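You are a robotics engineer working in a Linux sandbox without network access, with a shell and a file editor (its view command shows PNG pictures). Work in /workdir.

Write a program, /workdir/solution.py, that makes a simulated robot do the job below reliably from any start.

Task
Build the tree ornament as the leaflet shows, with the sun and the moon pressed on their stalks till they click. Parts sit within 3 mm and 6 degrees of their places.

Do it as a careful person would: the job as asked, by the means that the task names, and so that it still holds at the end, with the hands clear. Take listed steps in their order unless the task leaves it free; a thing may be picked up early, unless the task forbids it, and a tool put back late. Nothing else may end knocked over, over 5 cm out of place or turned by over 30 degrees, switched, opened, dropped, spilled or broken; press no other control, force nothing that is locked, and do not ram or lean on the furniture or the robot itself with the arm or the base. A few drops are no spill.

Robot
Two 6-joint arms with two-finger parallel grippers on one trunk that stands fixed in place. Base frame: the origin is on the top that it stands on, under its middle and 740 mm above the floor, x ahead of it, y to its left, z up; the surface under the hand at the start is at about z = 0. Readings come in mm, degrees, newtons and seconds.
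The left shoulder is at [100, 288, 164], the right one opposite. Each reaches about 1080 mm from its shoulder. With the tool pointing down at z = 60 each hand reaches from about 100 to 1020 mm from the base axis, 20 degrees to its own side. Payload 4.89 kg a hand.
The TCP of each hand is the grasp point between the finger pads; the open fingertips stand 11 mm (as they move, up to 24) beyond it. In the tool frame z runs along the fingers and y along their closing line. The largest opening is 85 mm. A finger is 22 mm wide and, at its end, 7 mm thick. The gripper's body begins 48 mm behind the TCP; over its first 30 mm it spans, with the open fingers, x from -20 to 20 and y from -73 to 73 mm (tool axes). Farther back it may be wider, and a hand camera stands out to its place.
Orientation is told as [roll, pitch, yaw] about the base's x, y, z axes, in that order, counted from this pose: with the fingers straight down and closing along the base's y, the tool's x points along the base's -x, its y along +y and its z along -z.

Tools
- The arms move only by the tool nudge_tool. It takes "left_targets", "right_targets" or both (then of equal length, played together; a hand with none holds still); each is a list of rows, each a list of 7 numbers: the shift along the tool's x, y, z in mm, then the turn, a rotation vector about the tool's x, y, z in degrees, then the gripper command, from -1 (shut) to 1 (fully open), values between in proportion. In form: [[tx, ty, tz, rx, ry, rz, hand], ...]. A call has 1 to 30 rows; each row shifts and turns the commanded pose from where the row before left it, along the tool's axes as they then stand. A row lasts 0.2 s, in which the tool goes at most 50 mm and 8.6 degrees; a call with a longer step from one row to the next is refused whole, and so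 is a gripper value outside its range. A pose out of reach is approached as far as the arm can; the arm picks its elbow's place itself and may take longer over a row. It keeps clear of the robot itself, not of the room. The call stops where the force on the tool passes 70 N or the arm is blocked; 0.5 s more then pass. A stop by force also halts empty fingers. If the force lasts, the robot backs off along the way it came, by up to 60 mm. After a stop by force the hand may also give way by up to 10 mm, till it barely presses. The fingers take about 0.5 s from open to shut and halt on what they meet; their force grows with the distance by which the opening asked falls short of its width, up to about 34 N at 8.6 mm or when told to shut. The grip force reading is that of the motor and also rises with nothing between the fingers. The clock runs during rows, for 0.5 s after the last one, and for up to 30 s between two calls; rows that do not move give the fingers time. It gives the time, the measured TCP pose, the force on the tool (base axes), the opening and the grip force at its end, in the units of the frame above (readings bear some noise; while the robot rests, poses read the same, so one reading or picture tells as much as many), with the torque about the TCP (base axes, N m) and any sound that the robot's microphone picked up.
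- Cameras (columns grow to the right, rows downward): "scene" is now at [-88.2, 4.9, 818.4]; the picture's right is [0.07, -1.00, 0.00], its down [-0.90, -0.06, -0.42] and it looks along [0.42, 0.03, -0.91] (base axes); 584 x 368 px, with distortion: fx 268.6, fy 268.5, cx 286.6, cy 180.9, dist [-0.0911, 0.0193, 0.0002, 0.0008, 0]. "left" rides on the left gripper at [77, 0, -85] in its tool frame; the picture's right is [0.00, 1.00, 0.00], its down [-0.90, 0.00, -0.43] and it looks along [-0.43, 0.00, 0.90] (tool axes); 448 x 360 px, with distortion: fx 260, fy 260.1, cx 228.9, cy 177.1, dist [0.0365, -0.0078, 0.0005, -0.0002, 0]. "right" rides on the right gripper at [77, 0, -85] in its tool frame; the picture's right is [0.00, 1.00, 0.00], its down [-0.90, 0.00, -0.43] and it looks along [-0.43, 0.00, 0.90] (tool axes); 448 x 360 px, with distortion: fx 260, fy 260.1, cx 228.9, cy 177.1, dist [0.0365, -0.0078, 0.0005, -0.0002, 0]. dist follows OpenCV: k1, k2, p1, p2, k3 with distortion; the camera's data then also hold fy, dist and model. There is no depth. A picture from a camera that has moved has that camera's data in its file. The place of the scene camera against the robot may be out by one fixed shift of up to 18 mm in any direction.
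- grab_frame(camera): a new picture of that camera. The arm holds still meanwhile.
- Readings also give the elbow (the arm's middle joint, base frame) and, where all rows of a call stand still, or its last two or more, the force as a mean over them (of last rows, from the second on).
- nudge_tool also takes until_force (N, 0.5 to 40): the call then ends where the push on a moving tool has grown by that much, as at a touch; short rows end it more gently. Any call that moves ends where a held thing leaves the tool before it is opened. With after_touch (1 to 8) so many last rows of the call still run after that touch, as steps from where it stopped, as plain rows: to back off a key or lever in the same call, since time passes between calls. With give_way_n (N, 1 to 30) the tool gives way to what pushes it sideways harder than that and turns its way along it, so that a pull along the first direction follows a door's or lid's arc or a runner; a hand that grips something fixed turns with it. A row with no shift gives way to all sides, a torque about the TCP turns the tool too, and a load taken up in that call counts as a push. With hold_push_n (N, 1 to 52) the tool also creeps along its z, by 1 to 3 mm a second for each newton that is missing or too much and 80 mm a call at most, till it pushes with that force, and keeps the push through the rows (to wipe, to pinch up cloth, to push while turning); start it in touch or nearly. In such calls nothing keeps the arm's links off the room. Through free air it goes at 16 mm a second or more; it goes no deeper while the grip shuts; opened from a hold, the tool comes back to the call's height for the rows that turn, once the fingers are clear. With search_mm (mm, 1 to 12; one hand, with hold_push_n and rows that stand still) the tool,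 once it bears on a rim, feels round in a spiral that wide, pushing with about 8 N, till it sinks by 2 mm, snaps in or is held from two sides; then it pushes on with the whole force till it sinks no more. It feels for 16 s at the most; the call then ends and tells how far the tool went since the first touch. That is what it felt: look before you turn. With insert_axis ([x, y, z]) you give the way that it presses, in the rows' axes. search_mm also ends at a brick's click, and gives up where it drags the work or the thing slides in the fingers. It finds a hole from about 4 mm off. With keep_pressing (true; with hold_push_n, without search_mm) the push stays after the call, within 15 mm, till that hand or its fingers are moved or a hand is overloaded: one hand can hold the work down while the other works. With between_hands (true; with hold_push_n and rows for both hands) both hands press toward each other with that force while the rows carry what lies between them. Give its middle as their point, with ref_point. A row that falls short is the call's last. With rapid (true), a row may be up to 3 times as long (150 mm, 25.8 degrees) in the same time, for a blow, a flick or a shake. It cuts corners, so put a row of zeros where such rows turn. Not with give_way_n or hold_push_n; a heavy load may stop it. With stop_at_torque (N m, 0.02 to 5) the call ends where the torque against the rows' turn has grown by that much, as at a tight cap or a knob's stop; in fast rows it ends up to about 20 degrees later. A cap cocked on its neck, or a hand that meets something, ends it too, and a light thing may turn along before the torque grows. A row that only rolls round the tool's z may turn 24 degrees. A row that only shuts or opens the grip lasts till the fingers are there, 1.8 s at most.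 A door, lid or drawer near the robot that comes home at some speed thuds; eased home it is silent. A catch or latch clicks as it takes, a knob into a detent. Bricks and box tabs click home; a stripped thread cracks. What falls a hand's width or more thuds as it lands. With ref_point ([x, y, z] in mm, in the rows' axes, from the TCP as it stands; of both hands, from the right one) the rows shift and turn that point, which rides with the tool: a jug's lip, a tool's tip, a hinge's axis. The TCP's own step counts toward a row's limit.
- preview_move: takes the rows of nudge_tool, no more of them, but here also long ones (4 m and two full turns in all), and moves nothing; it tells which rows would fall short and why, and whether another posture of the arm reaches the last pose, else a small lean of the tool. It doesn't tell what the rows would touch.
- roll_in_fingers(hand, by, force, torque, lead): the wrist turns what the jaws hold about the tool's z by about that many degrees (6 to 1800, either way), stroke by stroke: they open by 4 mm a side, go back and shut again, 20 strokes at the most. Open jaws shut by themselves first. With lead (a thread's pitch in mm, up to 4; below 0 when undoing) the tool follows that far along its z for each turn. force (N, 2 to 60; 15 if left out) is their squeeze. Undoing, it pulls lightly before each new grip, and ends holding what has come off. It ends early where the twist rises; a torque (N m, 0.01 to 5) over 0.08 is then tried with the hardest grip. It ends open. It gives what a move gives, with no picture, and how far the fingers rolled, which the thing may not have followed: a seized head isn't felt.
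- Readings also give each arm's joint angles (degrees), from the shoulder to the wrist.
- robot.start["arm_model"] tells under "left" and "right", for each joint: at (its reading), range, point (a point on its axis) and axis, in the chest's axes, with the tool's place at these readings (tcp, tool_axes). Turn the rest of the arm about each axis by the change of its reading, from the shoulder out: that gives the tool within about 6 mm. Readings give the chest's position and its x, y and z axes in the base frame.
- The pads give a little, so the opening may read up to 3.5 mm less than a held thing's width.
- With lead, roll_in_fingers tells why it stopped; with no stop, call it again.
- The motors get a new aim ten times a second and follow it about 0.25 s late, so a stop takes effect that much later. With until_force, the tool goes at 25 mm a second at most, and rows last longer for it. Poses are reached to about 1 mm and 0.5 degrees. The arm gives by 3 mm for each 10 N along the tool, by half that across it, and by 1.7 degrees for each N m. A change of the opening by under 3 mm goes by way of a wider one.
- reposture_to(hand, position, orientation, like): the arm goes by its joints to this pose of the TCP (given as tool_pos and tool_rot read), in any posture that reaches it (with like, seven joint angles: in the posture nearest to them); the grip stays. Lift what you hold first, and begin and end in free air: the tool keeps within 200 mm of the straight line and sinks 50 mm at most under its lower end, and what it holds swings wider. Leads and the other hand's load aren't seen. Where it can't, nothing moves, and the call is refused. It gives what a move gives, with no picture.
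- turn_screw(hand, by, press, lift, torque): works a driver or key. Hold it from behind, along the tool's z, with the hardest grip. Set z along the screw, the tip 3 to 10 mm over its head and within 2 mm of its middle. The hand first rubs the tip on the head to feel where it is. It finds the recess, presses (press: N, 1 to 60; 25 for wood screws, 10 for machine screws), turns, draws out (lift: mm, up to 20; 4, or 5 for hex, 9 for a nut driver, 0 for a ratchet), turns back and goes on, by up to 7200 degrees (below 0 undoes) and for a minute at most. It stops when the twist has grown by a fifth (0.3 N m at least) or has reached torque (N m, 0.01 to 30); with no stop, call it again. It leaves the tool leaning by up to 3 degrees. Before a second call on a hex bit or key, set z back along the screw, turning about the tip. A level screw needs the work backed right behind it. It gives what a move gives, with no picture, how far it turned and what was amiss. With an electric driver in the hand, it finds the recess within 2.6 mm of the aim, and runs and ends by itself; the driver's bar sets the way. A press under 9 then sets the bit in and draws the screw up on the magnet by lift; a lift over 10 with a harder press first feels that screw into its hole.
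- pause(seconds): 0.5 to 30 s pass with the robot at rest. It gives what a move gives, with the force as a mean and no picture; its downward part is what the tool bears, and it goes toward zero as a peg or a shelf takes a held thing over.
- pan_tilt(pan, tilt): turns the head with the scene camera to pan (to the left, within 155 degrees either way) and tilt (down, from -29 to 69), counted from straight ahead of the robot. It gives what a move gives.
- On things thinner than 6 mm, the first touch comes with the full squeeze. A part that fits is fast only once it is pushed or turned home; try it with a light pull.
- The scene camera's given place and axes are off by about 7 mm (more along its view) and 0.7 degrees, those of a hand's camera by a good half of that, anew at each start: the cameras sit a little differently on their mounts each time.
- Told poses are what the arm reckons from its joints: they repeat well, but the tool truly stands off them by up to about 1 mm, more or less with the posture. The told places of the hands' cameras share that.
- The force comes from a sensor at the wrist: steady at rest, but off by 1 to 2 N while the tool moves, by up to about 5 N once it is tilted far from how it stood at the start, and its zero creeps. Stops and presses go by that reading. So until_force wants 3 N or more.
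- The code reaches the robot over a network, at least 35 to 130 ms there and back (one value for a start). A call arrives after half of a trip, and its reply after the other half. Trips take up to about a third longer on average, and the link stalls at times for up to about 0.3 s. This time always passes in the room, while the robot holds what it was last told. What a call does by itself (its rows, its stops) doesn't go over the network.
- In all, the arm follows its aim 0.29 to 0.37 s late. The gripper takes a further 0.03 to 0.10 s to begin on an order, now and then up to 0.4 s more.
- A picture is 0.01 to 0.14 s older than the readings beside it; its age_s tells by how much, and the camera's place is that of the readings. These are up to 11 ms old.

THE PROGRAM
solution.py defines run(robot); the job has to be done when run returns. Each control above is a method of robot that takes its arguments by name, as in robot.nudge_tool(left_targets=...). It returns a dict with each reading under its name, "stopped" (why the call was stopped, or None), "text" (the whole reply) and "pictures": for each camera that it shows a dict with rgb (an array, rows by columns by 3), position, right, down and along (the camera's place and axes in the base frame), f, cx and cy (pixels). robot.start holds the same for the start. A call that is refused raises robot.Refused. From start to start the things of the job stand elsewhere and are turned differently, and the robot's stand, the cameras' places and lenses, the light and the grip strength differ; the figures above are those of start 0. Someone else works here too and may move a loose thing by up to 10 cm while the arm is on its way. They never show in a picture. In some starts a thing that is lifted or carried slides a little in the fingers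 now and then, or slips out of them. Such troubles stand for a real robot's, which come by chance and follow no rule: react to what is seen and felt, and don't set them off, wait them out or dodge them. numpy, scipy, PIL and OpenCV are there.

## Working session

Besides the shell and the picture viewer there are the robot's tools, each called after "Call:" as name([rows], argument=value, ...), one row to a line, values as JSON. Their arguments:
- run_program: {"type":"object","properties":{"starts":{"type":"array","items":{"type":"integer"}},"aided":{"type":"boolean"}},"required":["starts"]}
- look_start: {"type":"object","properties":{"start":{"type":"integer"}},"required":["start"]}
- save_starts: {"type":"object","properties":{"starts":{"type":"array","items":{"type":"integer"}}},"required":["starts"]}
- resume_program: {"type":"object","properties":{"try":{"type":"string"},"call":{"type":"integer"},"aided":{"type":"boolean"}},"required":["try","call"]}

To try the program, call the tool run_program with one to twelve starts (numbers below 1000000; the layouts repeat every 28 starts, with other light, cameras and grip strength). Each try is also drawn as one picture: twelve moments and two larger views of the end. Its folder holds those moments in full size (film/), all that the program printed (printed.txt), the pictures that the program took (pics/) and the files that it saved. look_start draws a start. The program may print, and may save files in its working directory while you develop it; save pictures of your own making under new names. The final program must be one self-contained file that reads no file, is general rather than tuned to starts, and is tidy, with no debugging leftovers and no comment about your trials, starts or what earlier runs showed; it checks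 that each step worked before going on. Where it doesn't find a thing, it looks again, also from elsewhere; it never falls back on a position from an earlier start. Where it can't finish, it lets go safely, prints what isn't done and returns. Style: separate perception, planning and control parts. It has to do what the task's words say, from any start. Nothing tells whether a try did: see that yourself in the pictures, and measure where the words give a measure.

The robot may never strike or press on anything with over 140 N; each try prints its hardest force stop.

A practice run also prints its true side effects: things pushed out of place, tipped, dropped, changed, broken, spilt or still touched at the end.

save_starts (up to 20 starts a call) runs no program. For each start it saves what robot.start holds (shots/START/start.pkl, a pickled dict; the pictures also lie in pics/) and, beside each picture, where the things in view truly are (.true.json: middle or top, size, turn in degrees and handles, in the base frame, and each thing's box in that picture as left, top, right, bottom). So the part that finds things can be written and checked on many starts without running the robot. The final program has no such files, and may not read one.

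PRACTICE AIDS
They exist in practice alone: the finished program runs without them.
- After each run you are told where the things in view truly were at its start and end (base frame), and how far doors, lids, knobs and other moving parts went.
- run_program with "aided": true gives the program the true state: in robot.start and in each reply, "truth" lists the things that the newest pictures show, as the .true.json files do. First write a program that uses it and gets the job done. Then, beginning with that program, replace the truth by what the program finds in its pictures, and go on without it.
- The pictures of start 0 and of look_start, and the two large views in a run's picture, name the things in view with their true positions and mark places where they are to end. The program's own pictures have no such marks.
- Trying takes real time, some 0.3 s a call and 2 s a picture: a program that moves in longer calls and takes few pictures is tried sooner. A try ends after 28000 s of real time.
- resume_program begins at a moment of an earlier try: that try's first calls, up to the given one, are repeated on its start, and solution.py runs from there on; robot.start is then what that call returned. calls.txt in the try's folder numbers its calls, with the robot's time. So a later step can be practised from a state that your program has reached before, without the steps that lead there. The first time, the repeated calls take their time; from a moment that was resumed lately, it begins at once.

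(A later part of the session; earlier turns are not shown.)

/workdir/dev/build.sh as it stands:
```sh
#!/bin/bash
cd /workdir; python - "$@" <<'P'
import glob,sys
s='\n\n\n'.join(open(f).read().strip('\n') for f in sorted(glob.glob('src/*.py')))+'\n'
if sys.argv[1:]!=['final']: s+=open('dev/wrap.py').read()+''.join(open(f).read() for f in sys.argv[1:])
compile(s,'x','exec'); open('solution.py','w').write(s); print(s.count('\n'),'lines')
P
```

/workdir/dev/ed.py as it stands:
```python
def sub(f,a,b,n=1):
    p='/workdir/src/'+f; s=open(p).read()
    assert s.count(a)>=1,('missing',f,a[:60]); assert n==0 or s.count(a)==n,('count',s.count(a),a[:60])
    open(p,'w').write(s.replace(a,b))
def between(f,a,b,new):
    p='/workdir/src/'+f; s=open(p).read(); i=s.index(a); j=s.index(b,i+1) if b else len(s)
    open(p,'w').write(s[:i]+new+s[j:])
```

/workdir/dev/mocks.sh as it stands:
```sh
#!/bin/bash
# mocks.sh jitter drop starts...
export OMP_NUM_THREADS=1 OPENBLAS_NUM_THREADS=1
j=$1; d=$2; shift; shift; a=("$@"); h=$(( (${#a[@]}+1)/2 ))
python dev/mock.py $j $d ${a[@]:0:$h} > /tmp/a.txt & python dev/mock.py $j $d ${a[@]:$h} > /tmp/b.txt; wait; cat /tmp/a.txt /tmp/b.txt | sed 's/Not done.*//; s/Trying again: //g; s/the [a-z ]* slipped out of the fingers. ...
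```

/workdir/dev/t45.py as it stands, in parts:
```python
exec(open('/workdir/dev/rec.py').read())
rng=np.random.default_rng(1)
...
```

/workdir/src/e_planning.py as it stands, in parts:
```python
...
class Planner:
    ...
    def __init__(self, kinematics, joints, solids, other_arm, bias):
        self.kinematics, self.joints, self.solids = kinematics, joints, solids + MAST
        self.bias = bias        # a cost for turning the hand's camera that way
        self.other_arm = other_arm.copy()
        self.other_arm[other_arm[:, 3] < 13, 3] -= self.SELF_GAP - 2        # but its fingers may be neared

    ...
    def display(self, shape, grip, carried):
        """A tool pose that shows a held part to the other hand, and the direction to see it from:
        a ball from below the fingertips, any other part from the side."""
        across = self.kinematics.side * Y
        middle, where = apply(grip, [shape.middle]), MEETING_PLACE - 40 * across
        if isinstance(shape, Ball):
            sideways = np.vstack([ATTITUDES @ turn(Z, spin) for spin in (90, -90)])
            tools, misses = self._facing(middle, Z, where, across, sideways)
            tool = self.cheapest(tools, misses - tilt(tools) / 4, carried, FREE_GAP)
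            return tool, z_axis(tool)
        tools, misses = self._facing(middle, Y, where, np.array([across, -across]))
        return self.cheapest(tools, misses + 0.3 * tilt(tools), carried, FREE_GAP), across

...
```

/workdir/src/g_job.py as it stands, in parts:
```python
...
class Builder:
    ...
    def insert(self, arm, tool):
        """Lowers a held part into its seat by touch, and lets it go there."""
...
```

```bash
cd /workdir; export OMP_NUM_THREADS=1; python - <<'P'
import sys; sys.path.insert(0,'/workdir/dev')
from ed import *
sub('e_planning.py','''MEETING_PLACE - 40 * across
''','''MEETING_PLACE - 40 * across + 3 * self.bias
''')
sub('e_planning.py','''# a cost for turning the hand's camera that way''','''# a cost for turning the hand's camera that way; it also shifts a display''')
P
dev/build.sh; dev/mocks.sh 0 - 2 7 10 17 21 23 25 19 5 20 8 3 15 0
```

```text
1711 lines
2 sim 486 cpu 20 pics 72 ss:l3>60 ss:l17I>17 
7 sim 502 cpu 42 pics 72 mm:r57>36 mm:l34I>38 tr:r10>10 
10 sim 475 cpu 20 pics 72 mm:r22>60 mm:r29I>45 
17 sim 462 cpu 17 pics 66 mm:r0I>0
21 sim 542 cpu 18 pics 77 mm:l6>6 ss:r16>60 ss:r27>60 ss:r0I>0 tr:r10>10 
23 sim 562 cpu 21 pics 79 mm:r63>24 mm:r55I>35 ss:l44>60 ss:l0I>0  
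25 sim 463 cpu 22 pics 68 tr:r10>10
19 sim 483 cpu 26 pics 68 mm:l21>21 ss:r11>11
5 sim 472 cpu 22 pics 68
20 sim 475 cpu 23 pics 68 mm:r7>7 ss:l6>6
8 sim 437 cpu 16 pics 65 mm:r2>2 ss:l18>18
3 sim 461 cpu 16 pics 65 mm:r4>4
15 sim 459 cpu 16 pics 65 mm:r11>11 ss:r9>9
0 sim 441 cpu 16 pics 65 ss:l2>2
```

Call:
run_program(starts=[68,69,70,71,72,73,74,75,76,77,78,79])

```text
start 68: the program ran to its end; ended at 541 s after 308 calls; force stops 0; side effects: none; picture: runs/021_start68/film.png
truly, at the start (base frame, mm): tall wooden tree half middle [385.0, 180.0, 66.0], turned -90.0 degrees; green resin tree half middle [385.0, -240.0, 72.0], turned -90.0 degrees; short wooden tree half middle [195.0, 180.0, 53.0], turned -90.0 degrees; teal resin tree half middle [195.0, -240.0, 54.0], turned -90.0 degrees; tall wooden tree half middle [290.0, 180.0, 66.0], turned -90.0 degrees; green resin tree half middle [290.0, -240.0, 72.0], turned -90.0 degrees; long walnut stalk middle [245.0, -325.0, 86.0], turned -90.0 degrees; short walnut stalk middle [245.0, 265.0, 66.0], turned -90.0 degrees; white moon ball middle [392.0, -40.0, 27.0], turned -171.0 degrees; ornament leaflet middle [559.0, -70.0, 133.0], turned -92.0 degrees; red t-shirt middle [568.0, 377.0, 31.0], its own corners (two of the hem, then the upper outer ends) [[645.0, 384.0, 1.0], [573.0, 374.0, 1.0], [517.0, 478.0, 1.0], [622.0, 302.0, 1.0]], the middle of its top edge [483.0, 401.0, 5.0], 20% lying open; blue ornament base middle [287.0, -30.0, 28.0], turned -90.0 degrees; ornament parts board middle [285.0, -30.0, 15.0], turned -90.0 degrees
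truly, at the end (base frame, mm): tall wooden tree half middle [266.0, 65.0, 77.0], turned -90.0 degrees; green resin tree half middle [266.0, -125.0, 98.0], turned 0.0 degrees; short wooden tree half middle [259.0, -30.0, 64.0], turned -90.0 degrees; teal resin tree half middle [259.0, -30.0, 80.0], turned 0.0 degrees; tall wooden tree half middle [266.0, -125.0, 77.0], turned -90.0 degrees; green resin tree half middle [266.0, 65.0, 98.0], turned 0.0 degrees; long walnut stalk middle [326.0, 18.0, 97.0], turned -30.0 degrees; short walnut stalk middle [327.0, -78.0, 77.0], turned -120.0 degrees; orange sun ball middle [326.0, 18.0, 178.0], turned 71.0 degrees; white moon ball middle [327.0, -78.0, 133.0], turned -171.0 degrees; red t-shirt middle [568.0, 377.0, 31.0], its own corners (two of the hem, then the upper outer ends) [[645.0, 384.0, 1.0], [573.0, 374.0, 1.0], [517.0, 478.0, 1.0], [622.0, 302.0, 1.0]], the middle of its top edge [483.0, 401.0, 5.0], 20% lying open; ornament leaflet middle [559.0, -70.0, 133.0], turned -92.0 degrees
The ornament is built.

start 69: the program ran to its end; ended at 587 s after 306 calls; force stops 0; side effects: none; picture: runs/021_start69/film.png
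truly, at the start (base frame, mm): tall wooden tree half middle [385.0, 180.0, 66.0], turned -90.0 degrees; green resin tree half middle [385.0, -240.0, 72.0], turned -90.0 degrees; short wooden tree half middle [195.0, 180.0, 53.0], turned -90.0 degrees; teal resin tree half middle [195.0, -240.0, 54.0], turned -90.0 degrees; tall wooden tree half middle [290.0, 180.0, 66.0], turned -90.0 degrees; green resin tree half middle [290.0, -240.0, 72.0], turned -90.0 degrees; long walnut stalk middle [245.0, -325.0, 86.0], turned -90.0 degrees; short walnut stalk middle [245.0, 265.0, 66.0], turned -90.0 degrees; orange sun ball middle [339.0, 225.0, 31.0], turned -43.0 degrees; white moon ball middle [240.0, 191.0, 27.0], turned 136.0 degrees; ornament leaflet middle [571.0, -1.0, 133.0], turned -89.0 degrees; red t-shirt middle [568.0, 377.0, 31.0], its own corners (two of the hem, then the upper outer ends) [[645.0, 384.0, 1.0], [573.0, 374.0, 1.0], [517.0, 478.0, 1.0], [622.0, 302.0, 1.0]], the middle of its top edge [483.0, 401.0, 5.0], 20% lying open; blue ornament base middle [287.0, -30.0, 28.0], turned -90.0 degrees; ornament parts board middle [285.0, -30.0, 15.0], turned -90.0 degrees
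truly, at the end (base frame, mm): tall wooden tree half middle [268.0, 65.0, 77.0], turned -90.0 degrees; green resin tree half middle [267.0, -124.0, 98.0], turned 0.0 degrees; short wooden tree half middle [259.0, -30.0, 64.0], turned -90.0 degrees; teal resin tree half middle [259.0, -30.0, 80.0], turned 0.0 degrees; tall wooden tree half middle [266.0, -124.0, 77.0], turned -90.0 degrees; green resin tree half middle [268.0, 65.0, 98.0], turned 180.0 degrees; long walnut stalk middle [328.0, 18.0, 97.0], turned -30.0 degrees; short walnut stalk middle [327.0, -78.0, 77.0], turned -120.0 degrees; orange sun ball middle [328.0, 18.0, 178.0], turned -73.0 degrees; white moon ball middle [327.0, -78.0, 133.0], turned 105.0 degrees; red t-shirt middle [568.0, 377.0, 31.0], its own corners (two of the hem, then the upper outer ends) [[645.0, 384.0, 1.0], [573.0, 374.0, 1.0], [517.0, 478.0, 1.0], [622.0, 302.0, 1.0]], the middle of its top edge [483.0, 401.0, 5.0], 20% lying open
Trying again: the left resin half did not go into its seat.
The ornament is built.

start 70: the program ran to its end; ended at 615 s after 306 calls; force stops 0; side effects: none; picture: runs/021_start70/film.png
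truly, at the start (base frame, mm): tall wooden tree half middle [335.0, 230.0, 66.0], turned -90.0 degrees; green resin tree half middle [335.0, -190.0, 72.0], turned -90.0 degrees; short wooden tree half middle [145.0, 230.0, 53.0], turned -90.0 degrees; teal resin tree half middle [145.0, -190.0, 54.0], turned -90.0 degrees; tall wooden tree half middle [240.0, 230.0, 66.0], turned -90.0 degrees; green resin tree half middle [240.0, -190.0, 72.0], turned -90.0 degrees; long walnut stalk middle [195.0, -275.0, 86.0], turned -90.0 degrees; orange sun ball middle [59.0, 173.0, 17.0], turned -74.0 degrees; white moon ball middle [94.0, -180.0, 27.0], turned -93.0 degrees; ornament leaflet middle [500.0, 1.0, 133.0], turned -89.0 degrees; red t-shirt middle [518.0, 427.0, 31.0], its own corners (two of the hem, then the upper outer ends) [[595.0, 434.0, 1.0], [523.0, 424.0, 1.0], [467.0, 528.0, 1.0], [572.0, 352.0, 1.0]], the middle of its top edge [433.0, 451.0, 5.0], 20% lying open; blue ornament base middle [237.0, 20.0, 28.0], turned -90.0 degrees; ornament parts board middle [235.0, 20.0, 15.0], turned -90.0 degrees
truly, at the end (base frame, mm): tall wooden tree half middle [217.0, 115.0, 77.0], turned -90.0 degrees; green resin tree half middle [217.0, -74.0, 98.0], turned 0.0 degrees; short wooden tree half middle [209.0, 20.0, 64.0], turned -90.0 degrees; teal resin tree half middle [209.0, 20.0, 80.0], turned 180.0 degrees; tall wooden tree half middle [217.0, -75.0, 77.0], turned -90.0 degrees; green resin tree half middle [217.0, 115.0, 98.0], turned 0.0 degrees; long walnut stalk middle [277.0, 68.0, 97.0], turned -29.0 degrees; short walnut stalk middle [277.0, -28.0, 77.0], turned -150.0 degrees; orange sun ball middle [277.0, 68.0, 178.0], turned -60.0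 degrees; white moon ball middle [277.0, -28.0, 133.0], turned -93.0 degrees; red t-shirt middle [518.0, 427.0, 31.0], its own corners (two of the hem, then the upper outer ends) [[595.0, 434.0, 1.0], [523.0, 424.0, 1.0], [467.0, 528.0, 1.0], [572.0, 352.0, 1.0]], the middle of its top edge [433.0, 451.0, 5.0], 20% lying open
Trying again: the teal resin half did not go into its seat.
The ornament is built.

start 71: the program ran to its end; ended at 608 s after 305 calls; force stops 0; side effects: none; picture: runs/021_start71/film.png
truly, at the start (base frame, mm): tall wooden tree half middle [335.0, 230.0, 66.0], turned -90.0 degrees; green resin tree half middle [335.0, -190.0, 72.0], turned -90.0 degrees; short wooden tree half middle [145.0, 230.0, 53.0], turned -90.0 degrees; teal resin tree half middle [145.0, -190.0, 54.0], turned -90.0 degrees; tall wooden tree half middle [240.0, 230.0, 66.0], turned -90.0 degrees; green resin tree half middle [240.0, -190.0, 72.0], turned -90.0 degrees; long walnut stalk middle [195.0, -275.0, 86.0], turned -90.0 degrees; short walnut stalk middle [195.0, 315.0, 66.0], turned -90.0 degrees; orange sun ball middle [104.0, -225.0, 31.0], turned 8.0 degrees; white moon ball middle [256.0, -344.0, 13.0], turned 97.0 degrees; ornament leaflet middle [510.0, 50.0, 133.0], turned -88.0 degrees; red t-shirt middle [518.0, 427.0, 31.0], its own corners (two of the hem, then the upper outer ends) [[595.0, 434.0, 1.0], [523.0, 424.0, 1.0], [467.0, 528.0, 1.0], [572.0, 352.0, 1.0]], the middle of its top edge [433.0, 451.0, 5.0], 20% lying open
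truly, at the end (base frame, mm): tall wooden tree half middle [217.0, 115.0, 77.0], turned -90.0 degrees; green resin tree half middle [218.0, -76.0, 98.0], turned 0.0 degrees; short wooden tree half middle [210.0, 20.0, 64.0], turned -90.0 degrees; teal resin tree half middle [210.0, 20.0, 80.0], turned 0.0 degrees; tall wooden tree half middle [218.0, -75.0, 77.0], turned -90.0 degrees; green resin tree half middle [217.0, 115.0, 98.0], turned 0.0 degrees; long walnut stalk middle [277.0, 68.0, 97.0], turned -30.0 degrees; short walnut stalk middle [277.0, -28.0, 77.0], turned -144.0 degrees; orange sun ball middle [277.0, 68.0, 178.0], turned 23.0 degrees; white moon ball middle [277.0, -28.0, 133.0], turned 174.0 degrees; red t-shirt middle [518.0, 427.0, 31.0], its own corners (two of the hem, then the upper outer ends) [[595.0, 434.0, 1.0], [523.0, 424.0, 1.0], [467.0, 528.0, 1.0], [572.0, 352.0, 1.0]], the middle of its top edge [433.0, 451.0, 5.0], 20% lying open; ornament leaflet middle [510.0, 50.0, 133.0], turned -88.0 degrees
The ornament is built.

start 72: the program ran to its end; ended at 559 s after 297 calls; force stops 0; side effects: none; picture: runs/021_start72/film.png
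truly, at the start (base frame, mm): tall wooden tree half middle [335.0, 180.0, 66.0], turned -90.0 degrees; green resin tree half middle [335.0, -240.0, 72.0], turned -90.0 degrees; short wooden tree half middle [145.0, 180.0, 53.0], turned -90.0 degrees; teal resin tree half middle [145.0, -240.0, 54.0], turned -90.0 degrees; tall wooden tree half middle [240.0, 180.0, 66.0], turned -90.0 degrees; green resin tree half middle [240.0, -240.0, 72.0], turned -90.0 degrees; long walnut stalk middle [195.0, -325.0, 86.0], turned -90.0 degrees; short walnut stalk middle [195.0, 265.0, 66.0], turned -90.0 degrees; orange sun ball middle [101.0, -12.0, 31.0], turned 139.0 degrees; white moon ball middle [91.0, 164.0, 27.0], turned -148.0 degrees; red t-shirt middle [518.0, 377.0, 31.0], its own corners (two of the hem, then the upper outer ends) [[595.0, 384.0, 1.0], [523.0, 374.0, 1.0], [467.0, 478.0, 1.0], [572.0, 302.0, 1.0]], the middle of its top edge [433.0, 401.0, 5.0], 20% lying open; ornament leaflet middle [521.0, -6.0, 133.0], turned -88.0 degrees; blue ornament base middle [237.0, -30.0, 28.0], turned -90.0 degrees; ornament parts board middle [235.0, -30.0, 15.0], turned -90.0 degrees
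truly, at the end (base frame, mm): tall wooden tree half middle [218.0, 65.0, 77.0], turned -90.0 degrees; green resin tree half middle [218.0, -125.0, 98.0], turned 0.0 degrees; short wooden tree half middle [209.0, -30.0, 64.0], turned -90.0 degrees; teal resin tree half middle [209.0, -30.0, 80.0], turned 0.0 degrees; tall wooden tree half middle [218.0, -125.0, 77.0], turned -90.0 degrees; green resin tree half middle [218.0, 65.0, 98.0], turned 0.0 degrees; long walnut stalk middle [277.0, 18.0, 97.0], turned -30.0 degrees; short walnut stalk middle [277.0, -78.0, 77.0], turned -120.0 degrees; orange sun ball middle [277.0, 18.0, 178.0], turned 124.0 degrees; white moon ball middle [277.0, -78.0, 133.0], turned -148.0 degrees; red t-shirt middle [518.0, 377.0, 31.0], its own corners (two of the hem, then the upper outer ends) [[595.0, 384.0, 1.0], [523.0, 374.0, 1.0], [467.0, 478.0, 1.0], [572.0, 302.0, 1.0]], the middle of its top edge [433.0, 401.0, 5.0], 20% lying open
Trying again: the long stalk does not sit right.
The ornament is built.

start 73: the program ran to its end; ended at 576 s after 295 calls; force stops 0; side effects: none; picture: runs/021_start73/film.png
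truly, at the start (base frame, mm): tall wooden tree half middle [335.0, 230.0, 66.0], turned -90.0 degrees; green resin tree half middle [335.0, -190.0, 72.0], turned -90.0 degrees; short wooden tree half middle [145.0, 230.0, 53.0], turned -90.0 degrees; teal resin tree half middle [145.0, -190.0, 54.0], turned -90.0 degrees; tall wooden tree half middle [240.0, 230.0, 66.0], turned -90.0 degrees; green resin tree half middle [240.0, -190.0, 72.0], turned -90.0 degrees; long walnut stalk middle [195.0, -275.0, 86.0], turned -90.0 degrees; short walnut stalk middle [195.0, 315.0, 66.0], turned -90.0 degrees; orange sun ball middle [66.0, -148.0, 17.0], turned -142.0 degrees; white moon ball middle [339.0, -16.0, 28.0], turned 0.0 degrees; ornament leaflet middle [510.0, 25.0, 133.0], turned -86.0 degrees; red t-shirt middle [518.0, 427.0, 31.0], its own corners (two of the hem, then the upper outer ends) [[595.0, 434.0, 1.0], [523.0, 424.0, 1.0], [467.0, 528.0, 1.0], [572.0, 352.0, 1.0]], the middle of its top edge [433.0, 451.0, 5.0], 20% lying open
truly, at the end (base frame, mm): tall wooden tree half middle [217.0, 115.0, 77.0], turned -90.0 degrees; green resin tree half middle [217.0, -76.0, 98.0], turned 0.0 degrees; short wooden tree half middle [210.0, 20.0, 64.0], turned -90.0 degrees; teal resin tree half middle [210.0, 21.0, 80.0], turned 0.0 degrees; tall wooden tree half middle [216.0, -75.0, 77.0], turned -90.0 degrees; green resin tree half middle [217.0, 115.0, 98.0], turned 0.0 degrees; long walnut stalk middle [277.0, 68.0, 97.0], turned -31.0 degrees; short walnut stalk middle [277.0, -28.0, 77.0], turned -144.0 degrees; orange sun ball middle [277.0, 68.0, 178.0], turned -161.0 degrees; white moon ball middle [277.0, -28.0, 133.0], turned 34.0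 degrees; red t-shirt middle [518.0, 427.0, 31.0], its own corners (two of the hem, then the upper outer ends) [[595.0, 434.0, 1.0], [523.0, 424.0, 1.0], [467.0, 528.0, 1.0], [572.0, 352.0, 1.0]], the middle of its top edge [433.0, 451.0, 5.0], 20% lying open
The ornament is built.

start 74: the program ran to its end; ended at 609 s after 350 calls; force stops 0; side effects: none; picture: runs/021_start74/film.png
truly, at the start (base frame, mm): tall wooden tree half middle [385.0, 230.0, 66.0], turned -90.0 degrees; green resin tree half middle [385.0, -190.0, 72.0], turned -90.0 degrees; short wooden tree half middle [195.0, 230.0, 53.0], turned -90.0 degrees; teal resin tree half middle [195.0, -190.0, 54.0], turned -90.0 degrees; tall wooden tree half middle [290.0, 230.0, 66.0], turned -90.0 degrees; green resin tree half middle [290.0, -190.0, 72.0], turned -90.0 degrees; long walnut stalk middle [245.0, -275.0, 86.0], turned -90.0 degrees; short walnut stalk middle [245.0, 315.0, 66.0], turned -90.0 degrees; orange sun ball middle [402.0, 59.0, 31.0], turned -60.0 degrees; white moon ball middle [101.0, 189.0, 13.0], turned -38.0 degrees; red t-shirt middle [568.0, 427.0, 31.0], its own corners (two of the hem, then the upper outer ends) [[645.0, 434.0, 1.0], [573.0, 424.0, 1.0], [517.0, 528.0, 1.0], [622.0, 352.0, 1.0]], the middle of its top edge [483.0, 451.0, 5.0], 20% lying open; ornament leaflet middle [563.0, 54.0, 133.0], turned -85.0 degrees; blue ornament base middle [287.0, 20.0, 28.0], turned -90.0 degrees; ornament parts board middle [285.0, 20.0, 15.0], turned -90.0 degrees
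truly, at the end (base frame, mm): tall wooden tree half middle [267.0, 115.0, 77.0], turned -90.0 degrees; green resin tree half middle [268.0, -76.0, 98.0], turned 0.0 degrees; short wooden tree half middle [260.0, 20.0, 64.0], turned -90.0 degrees; teal resin tree half middle [260.0, 20.0, 80.0], turned 0.0 degrees; tall wooden tree half middle [268.0, -75.0, 77.0], turned -90.0 degrees; green resin tree half middle [267.0, 115.0, 98.0], turned 0.0 degrees; long walnut stalk middle [327.0, 68.0, 97.0], turned -30.0 degrees; short walnut stalk middle [327.0, -28.0, 77.0], turned -149.0 degrees; orange sun ball middle [327.0, 68.0, 178.0], turned -59.0 degrees; white moon ball middle [327.0, -28.0, 133.0], turned -39.0 degrees; red t-shirt middle [568.0, 427.0, 31.0], its own corners (two of the hem, then the upper outer ends) [[645.0, 434.0, 1.0], [573.0, 424.0, 1.0], [517.0, 528.0, 1.0], [622.0, 352.0, 1.0]], the middle of its top edge [483.0, 451.0, 5.0], 20% lying open; ornament leaflet middle [563.0, 54.0, 133.0], turned -85.0 degrees
The ornament is built.

start 75: the program ran to its end; ended at 678 s after 365 calls; force stops 0; side effects: none; picture: runs/021_start75/film.png
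truly, at the start (base frame, mm): tall wooden tree half middle [335.0, 230.0, 66.0], turned -90.0 degrees; green resin tree half middle [335.0, -190.0, 72.0], turned -90.0 degrees; short wooden tree half middle [145.0, 230.0, 53.0], turned -90.0 degrees; teal resin tree half middle [145.0, -190.0, 54.0], turned -90.0 degrees; tall wooden tree half middle [240.0, 230.0, 66.0], turned -90.0 degrees; green resin tree half middle [240.0, -190.0, 72.0], turned -90.0 degrees; long walnut stalk middle [195.0, -275.0, 86.0], turned -90.0 degrees; short walnut stalk middle [195.0, 315.0, 66.0], turned -90.0 degrees; orange sun ball middle [98.0, -228.0, 31.0], turned 58.0 degrees; white moon ball middle [150.0, -327.0, 13.0], turned 127.0 degrees; red t-shirt middle [518.0, 427.0, 31.0], its own corners (two of the hem, then the upper outer ends) [[595.0, 434.0, 1.0], [523.0, 424.0, 1.0], [467.0, 528.0, 1.0], [572.0, 352.0, 1.0]], the middle of its top edge [433.0, 451.0, 5.0], 20% lying open; ornament leaflet middle [508.0, 27.0, 133.0], turned -91.0 degrees
truly, at the end (base frame, mm): tall wooden tree half middle [217.0, 115.0, 77.0], turned -90.0 degrees; green resin tree half middle [217.0, -75.0, 98.0], turned 0.0 degrees; short wooden tree half middle [209.0, 20.0, 64.0], turned -90.0 degrees; teal resin tree half middle [209.0, 20.0, 80.0], turned 0.0 degrees; tall wooden tree half middle [217.0, -75.0, 77.0], turned -90.0 degrees; green resin tree half middle [217.0, 115.0, 98.0], turned 0.0 degrees; long walnut stalk middle [277.0, 68.0, 97.0], turned -30.0 degrees; short walnut stalk middle [277.0, -28.0, 77.0], turned -150.0 degrees; orange sun ball middle [277.0, 68.0, 178.0], turned 73.0 degrees; white moon ball middle [277.0, -28.0, 133.0], turned 157.0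 degrees; red t-shirt middle [518.0, 427.0, 31.0], its own corners (two of the hem, then the upper outer ends) [[595.0, 434.0, 1.0], [523.0, 424.0, 1.0], [467.0, 528.0, 1.0], [572.0, 352.0, 1.0]], the middle of its top edge [433.0, 451.0, 5.0], 20% lying open; ornament leaflet middle [508.0, 27.0, 133.0], turned -91.0 degrees
The ornament is built.

start 76: the program ran to its end; ended at 590 s after 304 calls; force stops 0; side effects: none; picture: runs/021_start76/film.png
truly, at the start (base frame, mm): tall wooden tree half middle [335.0, 230.0, 66.0], turned -90.0 degrees; green resin tree half middle [335.0, -190.0, 72.0], turned -90.0 degrees; short wooden tree half middle [145.0, 230.0, 53.0], turned -90.0 degrees; teal resin tree half middle [145.0, -190.0, 54.0], turned -90.0 degrees; tall wooden tree half middle [240.0, 230.0, 66.0], turned -90.0 degrees; green resin tree half middle [240.0, -190.0, 72.0], turned -90.0 degrees; long walnut stalk middle [195.0, -275.0, 86.0], turned -90.0 degrees; orange sun ball middle [72.0, 175.0, 18.0], turned 90.0 degrees; white moon ball middle [197.0, 277.0, 27.0], turned 166.0 degrees; ornament leaflet middle [509.0, 20.0, 133.0], turned -86.0 degrees; red t-shirt middle [518.0, 427.0, 31.0], its own corners (two of the hem, then the upper outer ends) [[595.0, 434.0, 1.0], [523.0, 424.0, 1.0], [467.0, 528.0, 1.0], [572.0, 352.0, 1.0]], the middle of its top edge [433.0, 451.0, 5.0], 20% lying open; blue ornament base middle [237.0, 20.0, 28.0], turned -90.0 degrees; ornament parts board middle [235.0, 20.0, 15.0], turned -90.0 degrees
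truly, at the end (base frame, mm): tall wooden tree half middle [217.0, 113.0, 77.0], turned -90.0 degrees; green resin tree half middle [219.0, -76.0, 98.0], turned 1.0 degrees; short wooden tree half middle [209.0, 19.0, 64.0], turned -90.0 degrees; teal resin tree half middle [209.0, 19.0, 80.0], turned 0.0 degrees; tall wooden tree half middle [219.0, -76.0, 77.0], turned -90.0 degrees; green resin tree half middle [217.0, 113.0, 98.0], turned 0.0 degrees; long walnut stalk middle [278.0, 67.0, 97.0], turned -28.0 degrees; short walnut stalk middle [278.0, -29.0, 77.0], turned -145.0 degrees; orange sun ball middle [278.0, 67.0, 178.0], turned 108.0 degrees; white moon ball middle [278.0, -29.0, 133.0], turned 138.0 degrees; red t-shirt middle [518.0, 427.0, 31.0], its own corners (two of the hem, then the upper outer ends) [[595.0, 434.0, 1.0], [523.0, 424.0, 1.0], [467.0, 528.0, 1.0], [572.0, 352.0, 1.0]], the middle of its top edge [433.0, 451.0, 5.0], 20% lying open
The ornament is built.

start 77: the program ran to its end; ended at 628 s after 335 calls; force stops 0; side effects: none; picture: runs/021_start77/film.png
truly, at the start (base frame, mm): tall wooden tree half middle [335.0, 180.0, 66.0], turned -90.0 degrees; green resin tree half middle [335.0, -240.0, 72.0], turned -90.0 degrees; short wooden tree half middle [145.0, 180.0, 53.0], turned -90.0 degrees; teal resin tree half middle [145.0, -240.0, 54.0], turned -90.0 degrees; tall wooden tree half middle [240.0, 180.0, 66.0], turned -90.0 degrees; green resin tree half middle [240.0, -240.0, 72.0], turned -90.0 degrees; long walnut stalk middle [195.0, -325.0, 86.0], turned -90.0 degrees; short walnut stalk middle [195.0, 265.0, 66.0], turned -90.0 degrees; orange sun ball middle [22.0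, -237.0, 17.0], turned 52.0 degrees; white moon ball middle [67.0, 188.0, 13.0], turned -140.0 degrees; ornament leaflet middle [501.0, -38.0, 133.0], turned -88.0 degrees; red t-shirt middle [518.0, 377.0, 31.0], its own corners (two of the hem, then the upper outer ends) [[595.0, 384.0, 1.0], [523.0, 374.0, 1.0], [467.0, 478.0, 1.0], [572.0, 302.0, 1.0]], the middle of its top edge [433.0, 401.0, 5.0], 20% lying open; blue ornament base middle [237.0, -30.0, 28.0], turned -90.0 degrees; ornament parts board middle [235.0, -30.0, 15.0], turned -90.0 degrees
truly, at the end (base frame, mm): tall wooden tree half middle [217.0, 65.0, 77.0], turned -90.0 degrees; green resin tree half middle [218.0, -125.0, 98.0], turned 0.0 degrees; short wooden tree half middle [209.0, -30.0, 64.0], turned -90.0 degrees; teal resin tree half middle [209.0, -30.0, 80.0], turned 0.0 degrees; tall wooden tree half middle [218.0, -125.0, 77.0], turned -90.0 degrees; green resin tree half middle [217.0, 65.0, 98.0], turned 0.0 degrees; long walnut stalk middle [278.0, 18.0, 97.0], turned -31.0 degrees; short walnut stalk middle [277.0, -78.0, 77.0], turned -121.0 degrees; orange sun ball middle [278.0, 18.0, 178.0], turned 84.0 degrees; white moon ball middle [277.0, -78.0, 133.0], turned -140.0 degrees; red t-shirt middle [518.0, 377.0, 31.0], its own corners (two of the hem, then the upper outer ends) [[595.0, 384.0, 1.0], [523.0, 374.0, 1.0], [467.0, 478.0, 1.0], [572.0, 302.0, 1.0]], the middle of its top edge [433.0, 401.0, 5.0], 20% lying open; ornament leaflet middle [501.0, -38.0, 133.0], turned -88.0 degrees
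Trying again: the right arm cannot reach.
Trying again: the sun has to be taken another way.
The ornament is built.

start 78: the program ran to its end; ended at 815 s after 415 calls; force stops 0; side effects: none; picture: runs/021_start78/film.png
truly, at the start (base frame, mm): tall wooden tree half middle [335.0, 180.0, 66.0], turned -90.0 degrees; green resin tree half middle [335.0, -240.0, 72.0], turned -90.0 degrees; short wooden tree half middle [145.0, 180.0, 53.0], turned -90.0 degrees; teal resin tree half middle [145.0, -240.0, 54.0], turned -90.0 degrees; tall wooden tree half middle [240.0, 180.0, 66.0], turned -90.0 degrees; green resin tree half middle [240.0, -240.0, 72.0], turned -90.0 degrees; long walnut stalk middle [195.0, -325.0, 86.0], turned -90.0 degrees; short walnut stalk middle [195.0, 265.0, 66.0], turned -90.0 degrees; orange sun ball middle [359.0, 70.0, 31.0], turned -49.0 degrees; white moon ball middle [122.0, 246.0, 27.0], turned 13.0 degrees; ornament leaflet middle [530.0, -34.0, 133.0], turned -91.0 degrees; red t-shirt middle [518.0, 377.0, 31.0], its own corners (two of the hem, then the upper outer ends) [[595.0, 384.0, 1.0], [523.0, 374.0, 1.0], [467.0, 478.0, 1.0], [572.0, 302.0, 1.0]], the middle of its top edge [433.0, 401.0, 5.0], 20% lying open
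truly, at the end (base frame, mm): tall wooden tree half middle [217.0, 65.0, 77.0], turned -90.0 degrees; green resin tree half middle [218.0, -125.0, 98.0], turned 0.0 degrees; short wooden tree half middle [208.0, -30.0, 64.0], turned -90.0 degrees; teal resin tree half middle [208.0, -30.0, 80.0], turned 0.0 degrees; tall wooden tree half middle [218.0, -125.0, 77.0], turned -90.0 degrees; green resin tree half middle [217.0, 65.0, 98.0], turned 0.0 degrees; long walnut stalk middle [277.0, 18.0, 97.0], turned -30.0 degrees; short walnut stalk middle [277.0, -78.0, 77.0], turned -121.0 degrees; orange sun ball middle [277.0, 18.0, 178.0], turned -56.0 degrees; white moon ball middle [277.0, -78.0, 133.0], turned -3.0 degrees; red t-shirt middle [518.0, 377.0, 31.0], its own corners (two of the hem, then the upper outer ends) [[595.0, 384.0, 1.0], [523.0, 374.0, 1.0], [467.0, 478.0, 1.0], [572.0, 302.0, 1.0]], the middle of its top edge [433.0, 401.0, 5.0], 20% lying open; ornament leaflet middle [530.0, -34.0, 133.0], turned -91.0 degrees
Trying again: no hand can get at the moon.
The ornament is built.

start 79: the program ran to its end; ended at 751 s after 407 calls; force stops 0; side effects: none; picture: runs/021_start79/film.png
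truly, at the start (base frame, mm): tall wooden tree half middle [385.0, 230.0, 66.0], turned -90.0 degrees; green resin tree half middle [385.0, -190.0, 72.0], turned -90.0 degrees; short wooden tree half middle [195.0, 230.0, 53.0], turned -90.0 degrees; teal resin tree half middle [195.0, -190.0, 54.0], turned -90.0 degrees; tall wooden tree half middle [290.0, 230.0, 66.0], turned -90.0 degrees; green resin tree half middle [290.0, -190.0, 72.0], turned -90.0 degrees; long walnut stalk middle [245.0, -275.0, 86.0], turned -90.0 degrees; orange sun ball middle [56.0, 228.0, 17.0], turned -114.0 degrees; white moon ball middle [202.0, -348.0, 13.0], turned -124.0 degrees; ornament leaflet middle [554.0, 50.0, 133.0], turned -92.0 degrees; red t-shirt middle [567.0, 427.0, 31.0], its own corners (two of the hem, then the upper outer ends) [[645.0, 434.0, 1.0], [573.0, 424.0, 1.0], [516.0, 528.0, 1.0], [621.0, 352.0, 1.0]], the middle of its top edge [483.0, 451.0, 5.0], 20% lying open; blue ornament base middle [287.0, 20.0, 28.0], turned -90.0 degrees; ornament parts board middle [285.0, 20.0, 15.0], turned -90.0 degrees
truly, at the end (base frame, mm): tall wooden tree half middle [266.0, 115.0, 77.0], turned -90.0 degrees; green resin tree half middle [267.0, -75.0, 98.0], turned 0.0 degrees; short wooden tree half middle [258.0, 20.0, 64.0], turned -90.0 degrees; teal resin tree half middle [258.0, 20.0, 80.0], turned 0.0 degrees; tall wooden tree half middle [267.0, -75.0, 77.0], turned -90.0 degrees; green resin tree half middle [266.0, 115.0, 98.0], turned 0.0 degrees; long walnut stalk middle [327.0, 68.0, 97.0], turned -62.0 degrees; short walnut stalk middle [327.0, -27.0, 77.0], turned -148.0 degrees; orange sun ball middle [327.0, 68.0, 178.0], turned 102.0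 degrees; white moon ball middle [327.0, -27.0, 133.0], turned -20.0 degrees; red t-shirt middle [567.0, 427.0, 31.0], its own corners (two of the hem, then the upper outer ends) [[645.0, 434.0, 1.0], [573.0, 424.0, 1.0], [516.0, 528.0, 1.0], [621.0, 352.0, 1.0]], the middle of its top edge [483.0, 451.0, 5.0], 20% lying open; ornament leaflet middle [554.0, 50.0, 133.0], turned -92.0 degrees
Trying again: the moon has to be taken another way.
Trying again: the moon has to be taken another way.
Trying again: the sun has to be taken another way.
Trying again: the sun has to be taken another way.
The ornament is built.
```

```bash
cd /workdir; cp -r src src_v21; python dev/sum.py 021; grep -n "PRINT\|SEEN moon\|SOCKET" runs/021_start78/log.txt | cut -c1-140 | head; grep -B3 -A3 "out of reach" runs/021_start77/log.txt | cut -c1-330
```

```text
021_start68 308 541s CPU 31 OK F9 46:search 177:search 202:search
021_start69 306 587s CPU 35 OK F11 159:search 184:search 209:search 259:search 260:left resin half did not go into its seat.
021_start70 306 615s CPU 33 OK F12 173:fit(TALL_WOOD 0.53) 184:search 209:search 235:search 236:teal resin half did not go into its seat.
021_start71 305 608s CPU 31 OK F10 46:search 174:search 199:search
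021_start72 297 559s CPU 30 OK F11 78:long stalk does not sit right. 215:search
021_start73 295 576s CPU 32 OK F11 46:search 213:search
021_start74 350 609s CPU 36 OK F4 91:fit(MOON 0.50) 219:search 244:search
021_start75 365 678s CPU 44 OK F5 257:search 282:search 332:search
021_start76 304 590s CPU 40 OK F17 46:search 138:fit(SUN 0.53) 173:search 198:search
021_start77 335 628s CPU 34 OK F13 125:OUT OF REACH 125:right arm cannot reach. 147:sun has to be taken another way. 253:search
021_start78 415 815s CPU 53 OK F11 46:search 169:no hand can get at the moon. 308:search 333:search
021_start79 407 751s CPU 47 OK F9 71:search 106:moon has to be taken another way. 128:moon has to be taken another way. 191:sun has to be taken another way. 217:fit(SUN 0.50) 221:sun has to be taken another way.
169:169 304s SEEN moon [448.9 -73.4  14. ] tilt 0.0
170:169 304s SOCKET None
171:169 304s PRINT Trying again: no hand can get at the moon.
200:201 388s SEEN moon [122.3 245.3  27. ] tilt 0.0
201:201 388s SOCKET None
221:220 420s SEEN moon [277.4 -78.8 133.5] tilt 0.1
222:220 420s SOCKET None
247:247 472s SOCKET None
268:266 500s SOCKET None
424:415 815s PRINT The ornament is built.
124 205s FIT SUN [29, 30, 31] agree 0.93 moved [-0.8  0.4  0.8] [0. 0. 0.]
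124 205s SEEN sun [  20.8 -236.8   19.8] tilt 0.0
124 205s SOCKET 135
125 209s r pick.take.travel [  24.1 -231.    97.5] F [-1.4  0.3  0.6] op 46.4 0.0  right hand out of reach, approached as far as the arm can: row 12 (row 12: the arm would meet the robot's body; short by 1.0 mm and 6.0 degrees)
125 209s PRINT Trying again: the right arm cannot reach.
126 212s r visit.look.travel [  51.2 -182.9  138.8] F [-1.3  0.5  0.1] op 46.4 0.0  
127 213s r find.visit.look [  51.2 -182.9  138.7] F [-1.4  0.3  0.3] op 85.2 0.1  
```

```bash
cd /workdir; grep "SPOT\|FIT MOON\|PRINT" runs/021_start78/log.txt | cut -c1-130; for s in 74 76 79; do echo $s; grep "SPOT [SM]\|FIT MOON\|FIT SUN" runs/021_start$s/log.txt | cut -c1-100; done
```

```text
4 5s SPOT Leaflet 1 [447. -37.   0.]
4 5s SPOT Base 1 [245. -38.   0.]
7 12s SPOT Base 2 [235. -25.   0.]
20 34s SPOT Base 6 [230. -35.   0.]
29 47s SPOT Leaflet 1 [440. -38.   0.]
29 47s SPOT MOON 1 [ 15. 139.  13.] [-78.  85.  13.] [ 72. -50.  13.]
29 47s SPOT SUN 1 [358.  68.  32.]
83 147s SPOT MOON 20 [141. -41.  28.] [143.  54.  29.]
92 165s FIT MOON [21, 22, 23] agree 0.14 moved [-0.3  2.5  8.2] [0. 0. 0.]
94 170s SPOT MOON 24 [ 72. -50.  13.] [ 16. 138.  13.] [-72.  85.  13.]
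97 175s SPOT MOON 25 [ 84. -20.  13.]
106 192s FIT MOON [26, 27, 28] agree 0.20 moved [18.  -9.5 -2.9] [0. 0. 0.]
110 203s SPOT MOON 29 [144.  52.  29.]
119 219s FIT MOON [30, 31, 32] agree 0.09 moved [ 1.9 -3.9  5.4] [0. 0. 0.]
122 224s SPOT MOON 33 [138.  42.  27.]
131 242s FIT MOON [34, 35, 36] agree 0.08 moved [ 2.8 -3.9  6.2] [0. 0. 0.]
135 249s SPOT MOON 37
138 253s SPOT MOON 38 [ 321. -140.   29.] [438. -20.  13.]
141 256s SPOT MOON 39 [ 279. -138.   53.] [ 438. -239.   13.]
150 272s FIT MOON [40, 41, 42] agree 0.29 moved [ 1.1  1.7 -3.2] [0. 0. 0.]
153 277s SPOT MOON 43
156 283s SPOT MOON 44 [273.  79.  53.] [273. -98.  53.]
160 290s SPOT MOON 45 [438. -56.  13.] [438. -34.  13.]
169 304s FIT MOON [46, 47, 48] agree 0.67 moved [ 10.9 -17.4  -0. ] [0. 0. 0.]
169 304s PRINT Trying again: no hand can get at the moon.
173 327s SPOT MOON 49
175 333s SPOT MOON 50 [ 74. -50.  13.] [ 15. 136.  13.]
178 338s SPOT MOON 51 [ 87. -23.  13.]
187 355s FIT MOON [52, 53, 54] agree 0.25 moved [ 15.4 -11.4  -3.1] [0. 0. 0.]
191 369s SPOT MOON 55 [124. 246.  27.]
201 388s FIT MOON [56, 57, 58] agree 0.92 moved [-1.2 -1.2 -1.5] [0. 0. 0.]
203 392s FIT MOON [59] agree 1.00 moved [ 0.4 -0.1  0.3] [ 0.  0. -0.]
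220 420s FIT MOON [61, 62] agree 0.97 moved [-0.   0.5  0. ] [-0.  0. -0.]
223 423s SPOT SUN 63 [360.  69.  32.]
234 446s SPOT SUN 67 [342. -10.  32.]
237 450s SPOT SUN 68 [344. -10.  32.]
415 815s PRINT The ornament is built.
74
29 46s SPOT MOON 1 [100. 188.  13.]
29 46s SPOT SUN 1 [399.  60.  31.]
82 137s SPOT MOON 20 [102. 190.  13.]
91 154s FIT MOON [21, 22, 23] agree 0.50 moved [ 2.3  1.6 -1.9] [0. 0. 0.]
93 160s SPOT MOON 24 [100. 188.  13.]
96 164s SPOT MOON 25 [100. 188.  13.]
105 181s FIT MOON [26, 27, 28] agree 0.47 moved [ 2.4  1.5 -1.6] [0. 0. 0.]
109 190s SPOT MOON 29
112 194s SPOT MOON 30 [ 366. -131.   28.]
115 197s SPOT MOON 31 [ 495. -155.   13.] [327. -95.  54.]
124 210s FIT MOON [32, 33, 34] agree 0.43 moved [ 4.   2.6 -0.4] [0. 0. 0.]
127 216s SPOT MOON 35 [285.  79.  54.]
131 222s SPOT MOON 36
135 229s SPOT MOON 37
139 235s SPOT MOON 38 [ 98. 188.  13.]
142 239s SPOT MOON 39 [ 99. 187.  13.]
151 257s FIT MOON [40, 41, 42] agree 0.83 moved [ 2.8  0.6 -0.7] [0. 0. 0.]
153 260s FIT MOON [43] agree 1.00 moved [-0.  -0.3 -0.2] [-0. -0.  0.]
170 285s FIT MOON [45, 46] agree 0.93 moved [ 0.6 -0.3  0. ] [-0. -0.  0.]
173 289s SPOT SUN 47 [402.  59.  31.]
183 306s FIT SUN [48, 49, 50] agree 0.81 moved [ 2.8 -0.2 -1. ] [0. 0. 0.]
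185 308s FIT SUN [51] agree 0.83 moved [ 1.5  0.6 -1. ] [-0.  0. -0.]
202 333s FIT SUN [53, 54] agree 0.78 moved [ 0.4 -0.3  0.5] [ 0. -0.  0.]
76
29 46s SPOT MOON 1 [198. 277.  27.] [38. 86. 13.] [ -72. -119.   13.]
29 46s SPOT SUN 1 [ 69. 175.  18.]
83 153s SPOT MOON 20 [194. 274.  27.] [405. 156.  13.]
93 169s FIT MOON [21, 22, 23] agree 0.63 moved [-0.5  1.2 -3.1] [0. 0. 0.]
104 203s FIT MOON [24, 25, 26] agree 0.85 moved [-0.7 -1.1  1.7] [0. 0. 0.]
106 210s FIT MOON [27] agree 0.88 moved [-0.1  0.4  0. ] [0. 0. 0.]
123 236s FIT MOON [29, 30] agree 0.90 moved [-0.1 -0.2  0.3] [ 0. -0. -0.]
127 244s SPOT SUN 31 [ 72. 174.  18.]
136 259s FIT SUN [32, 33, 34] agree 0.86 moved [ 1.9 -0.8 -0. ] [0. 0. 0.]
138 262s FIT SUN [35] agree 0.53 moved [ 0.3 -0.2 -1.4] [ 0.  0. -0.]
156 290s FIT SUN [37, 38] agree 0.92 moved [-0.1 -0.5 -0.2] [ 0. -0. -0.]
79
29 45s SPOT MOON 1
29 45s SPOT SUN 1 [ 54. 230.  18.]
81 146s SPOT MOON 20
84 149s SPOT MOON 21 [ 200. -347.   13.] [ 147. -458.   13.] [ 291. -119.   54.]
87 152s SPOT MOON 22 [ 194. -330.   13.] [ 144. -458.   13.]
96 168s FIT MOON [23, 24, 25] agree 0.81 moved [  8.8 -17.4   1. ] [0. 0. 0.]
98 170s FIT MOON [26] agree 0.85 moved [ 0.7 -0.1 -0.6] [ 0. -0. -0.]
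109 193s SPOT MOON 27 [410. -80.  27.] [ 369. -128.   28.] [351. -71.  54.]
118 207s FIT MOON [28, 29, 30] agree 0.84 moved [ 3.2 -0.   1.1] [ 0. -0. -0.]
120 212s FIT MOON [31] agree 0.85 moved [ 0.4  0.  -0.4] [0. 0. 0.]
131 232s SPOT MOON 32 [402. -78.  27.]
140 246s FIT MOON [33, 34, 35] agree 0.86 moved [-2.2  2.2  0.9] [ 0. -0. -0.]
142 252s FIT MOON [36] agree 0.90 moved [ 0.3  0.6 -1.1] [ 0. -0.  0.]
154 276s FIT MOON [37, 38] agree 0.94 moved [-1.5  3.2 -0. ] [-0. -0. -0.]
154 276s FIT MOON [37, 38] agree 0.95 moved [ 0.4 -0.  -0.4] [-0. -0. -0.]
154 276s FIT MOON [37, 38] agree 0.95 moved [ 2.2 -3.2 -0.7] [-0. -0. -0.]
154 276s FIT MOON [37, 38] agree 0.95 moved [ 4.1 -6.4 -1.1] [-0. -0. -0.]
154 276s FIT MOON [37, 38] agree 0.95 moved [ 5.9 -9.6 -1.5] [-0. -0. -0.]
154 276s FIT MOON [37, 38] agree 0.95 moved [  7.7 -12.8  -1.8] [-0. -0. -0.]
154 276s FIT MOON [37, 38] agree 0.95 moved [  9.5 -15.9  -2.2] [-0. -0. -0.]
154 276s FIT MOON [37, 38] agree 0.30 moved [ 0.8 -6.1 -3.4] [-0. -0. -0.]
154 276s FIT MOON [37, 38] agree 0.26 moved [-1.8 -1.9 -2.9] [-0. -0. -0.]
154 276s FIT MOON [37, 38] agree 0.25 moved [-8.4  0.1 -2. ] [-0. -0. -0.]
167 297s FIT MOON [40, 41] agree 0.96 moved [-0.2  1.4 -0.5] [-0. -0.  0.]
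171 304s SPOT SUN 42 [ 54. 229.  18.]
181 323s FIT SUN [43, 44, 45] agree 0.85 moved [ 1.4 -1.6  0.3] [0. 0. 0.]
183 328s FIT SUN [46] agree 1.00 moved [-0.4  0.6 -1. ] [ 0.  0. -0.]
194 352s SPOT SUN 47 [412. 121.  31.]
203 366s FIT SUN [48, 49, 50] agree 0.88 moved [1.  0.1 0.7] [0. 0. 0.]
205 369s FIT SUN [51] agree 0.88 moved [ 0.  -0.2  0.2] [-0.  0. -0.]
217 394s FIT SUN [52, 53] agree 0.65 moved [ 0.8 -2.5  0.2] [-0.  0. -0.]
217 394s FIT SUN [52, 53] agree 0.72 moved [-0.1  0.5  1.3] [-0.  0. -0.]
217 394s FIT SUN [52, 53] agree 0.69 moved [-0.9  3.6  2.3] [-0.  0. -0.]
217 394s FIT SUN [52, 53] agree 0.50 moved [-1.9  5.8  2.7] [-0.  0. -0.]
217 394s FIT SUN [52, 53] agree 0.43 moved [0.  2.3 0.8] [-0.  0. -0.]
217 394s FIT SUN [52, 53] agree 0.38 moved [-0.8  5.3  2. ] [-0.  0. -0.]
217 394s FIT SUN [52, 53] agree 0.34 moved [-4.   1.5  2.5] [-0.  0. -0.]
217 394s FIT SUN [52, 53] agree 0.20 moved [-4.5  4.3  0.9] [-0.  0. -0.]
217 394s FIT SUN [52, 53] agree 0.24 moved [-3.   6.  -1.5] [-0.  0. -0.]
217 394s FIT SUN [52, 53] agree 0.34 moved [-2.6 -4.9 -0.2] [-0.  0. -0.]
224 412s SPOT SUN 54 [404. 120.  31.]
234 430s FIT SUN [55, 56, 57] agree 0.85 moved [ 0.1 -0.5 -0.3] [-0. -0.  0.]
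236 436s FIT SUN [58] agree 1.00 moved [ 0.1  0.5 -0. ] [-0. -0.  0.]
248 464s FIT SUN [59, 60] agree 0.81 moved [ 1.9 -3.3 -0.9] [ 0. -0.  0.]
248 464s FIT SUN [59, 60] agree 0.82 moved [1.  0.1 0.3] [ 0. -0.  0.]
248 464s FIT SUN [59, 60] agree 0.80 moved [0.1 3.4 1.5] [ 0. -0.  0.]
248 464s FIT SUN [59, 60] agree 0.81 moved [-0.8  6.7  2.7] [ 0. -0.  0.]
248 464s FIT SUN [59, 60] agree 0.44 moved [-2.2  8.   2.7] [ 0. -0.  0.]
248 464s FIT SUN [59, 60] agree 0.36 moved [-3.  11.   3.6] [ 0. -0.  0.]
248 464s FIT SUN [59, 60] agree 0.28 moved [-1.3 10.   2.7] [ 0. -0.  0.]
248 464s FIT SUN [59, 60] agree 0.25 moved [-9.2  4.6  0.1] [ 0. -0.  0.]
248 464s FIT SUN [59, 60] agree 0.19 moved [-5.3  4.4  0.5] [ 0. -0.  0.]
248 464s FIT SUN [59, 60] agree 0.15 moved [ 1.2  4.5 -1.4] [ 0. -0.  0.]
261 483s FIT SUN [62, 63] agree 0.93 moved [ 0.1 -0.5  0. ] [-0.  0.  0.]
```

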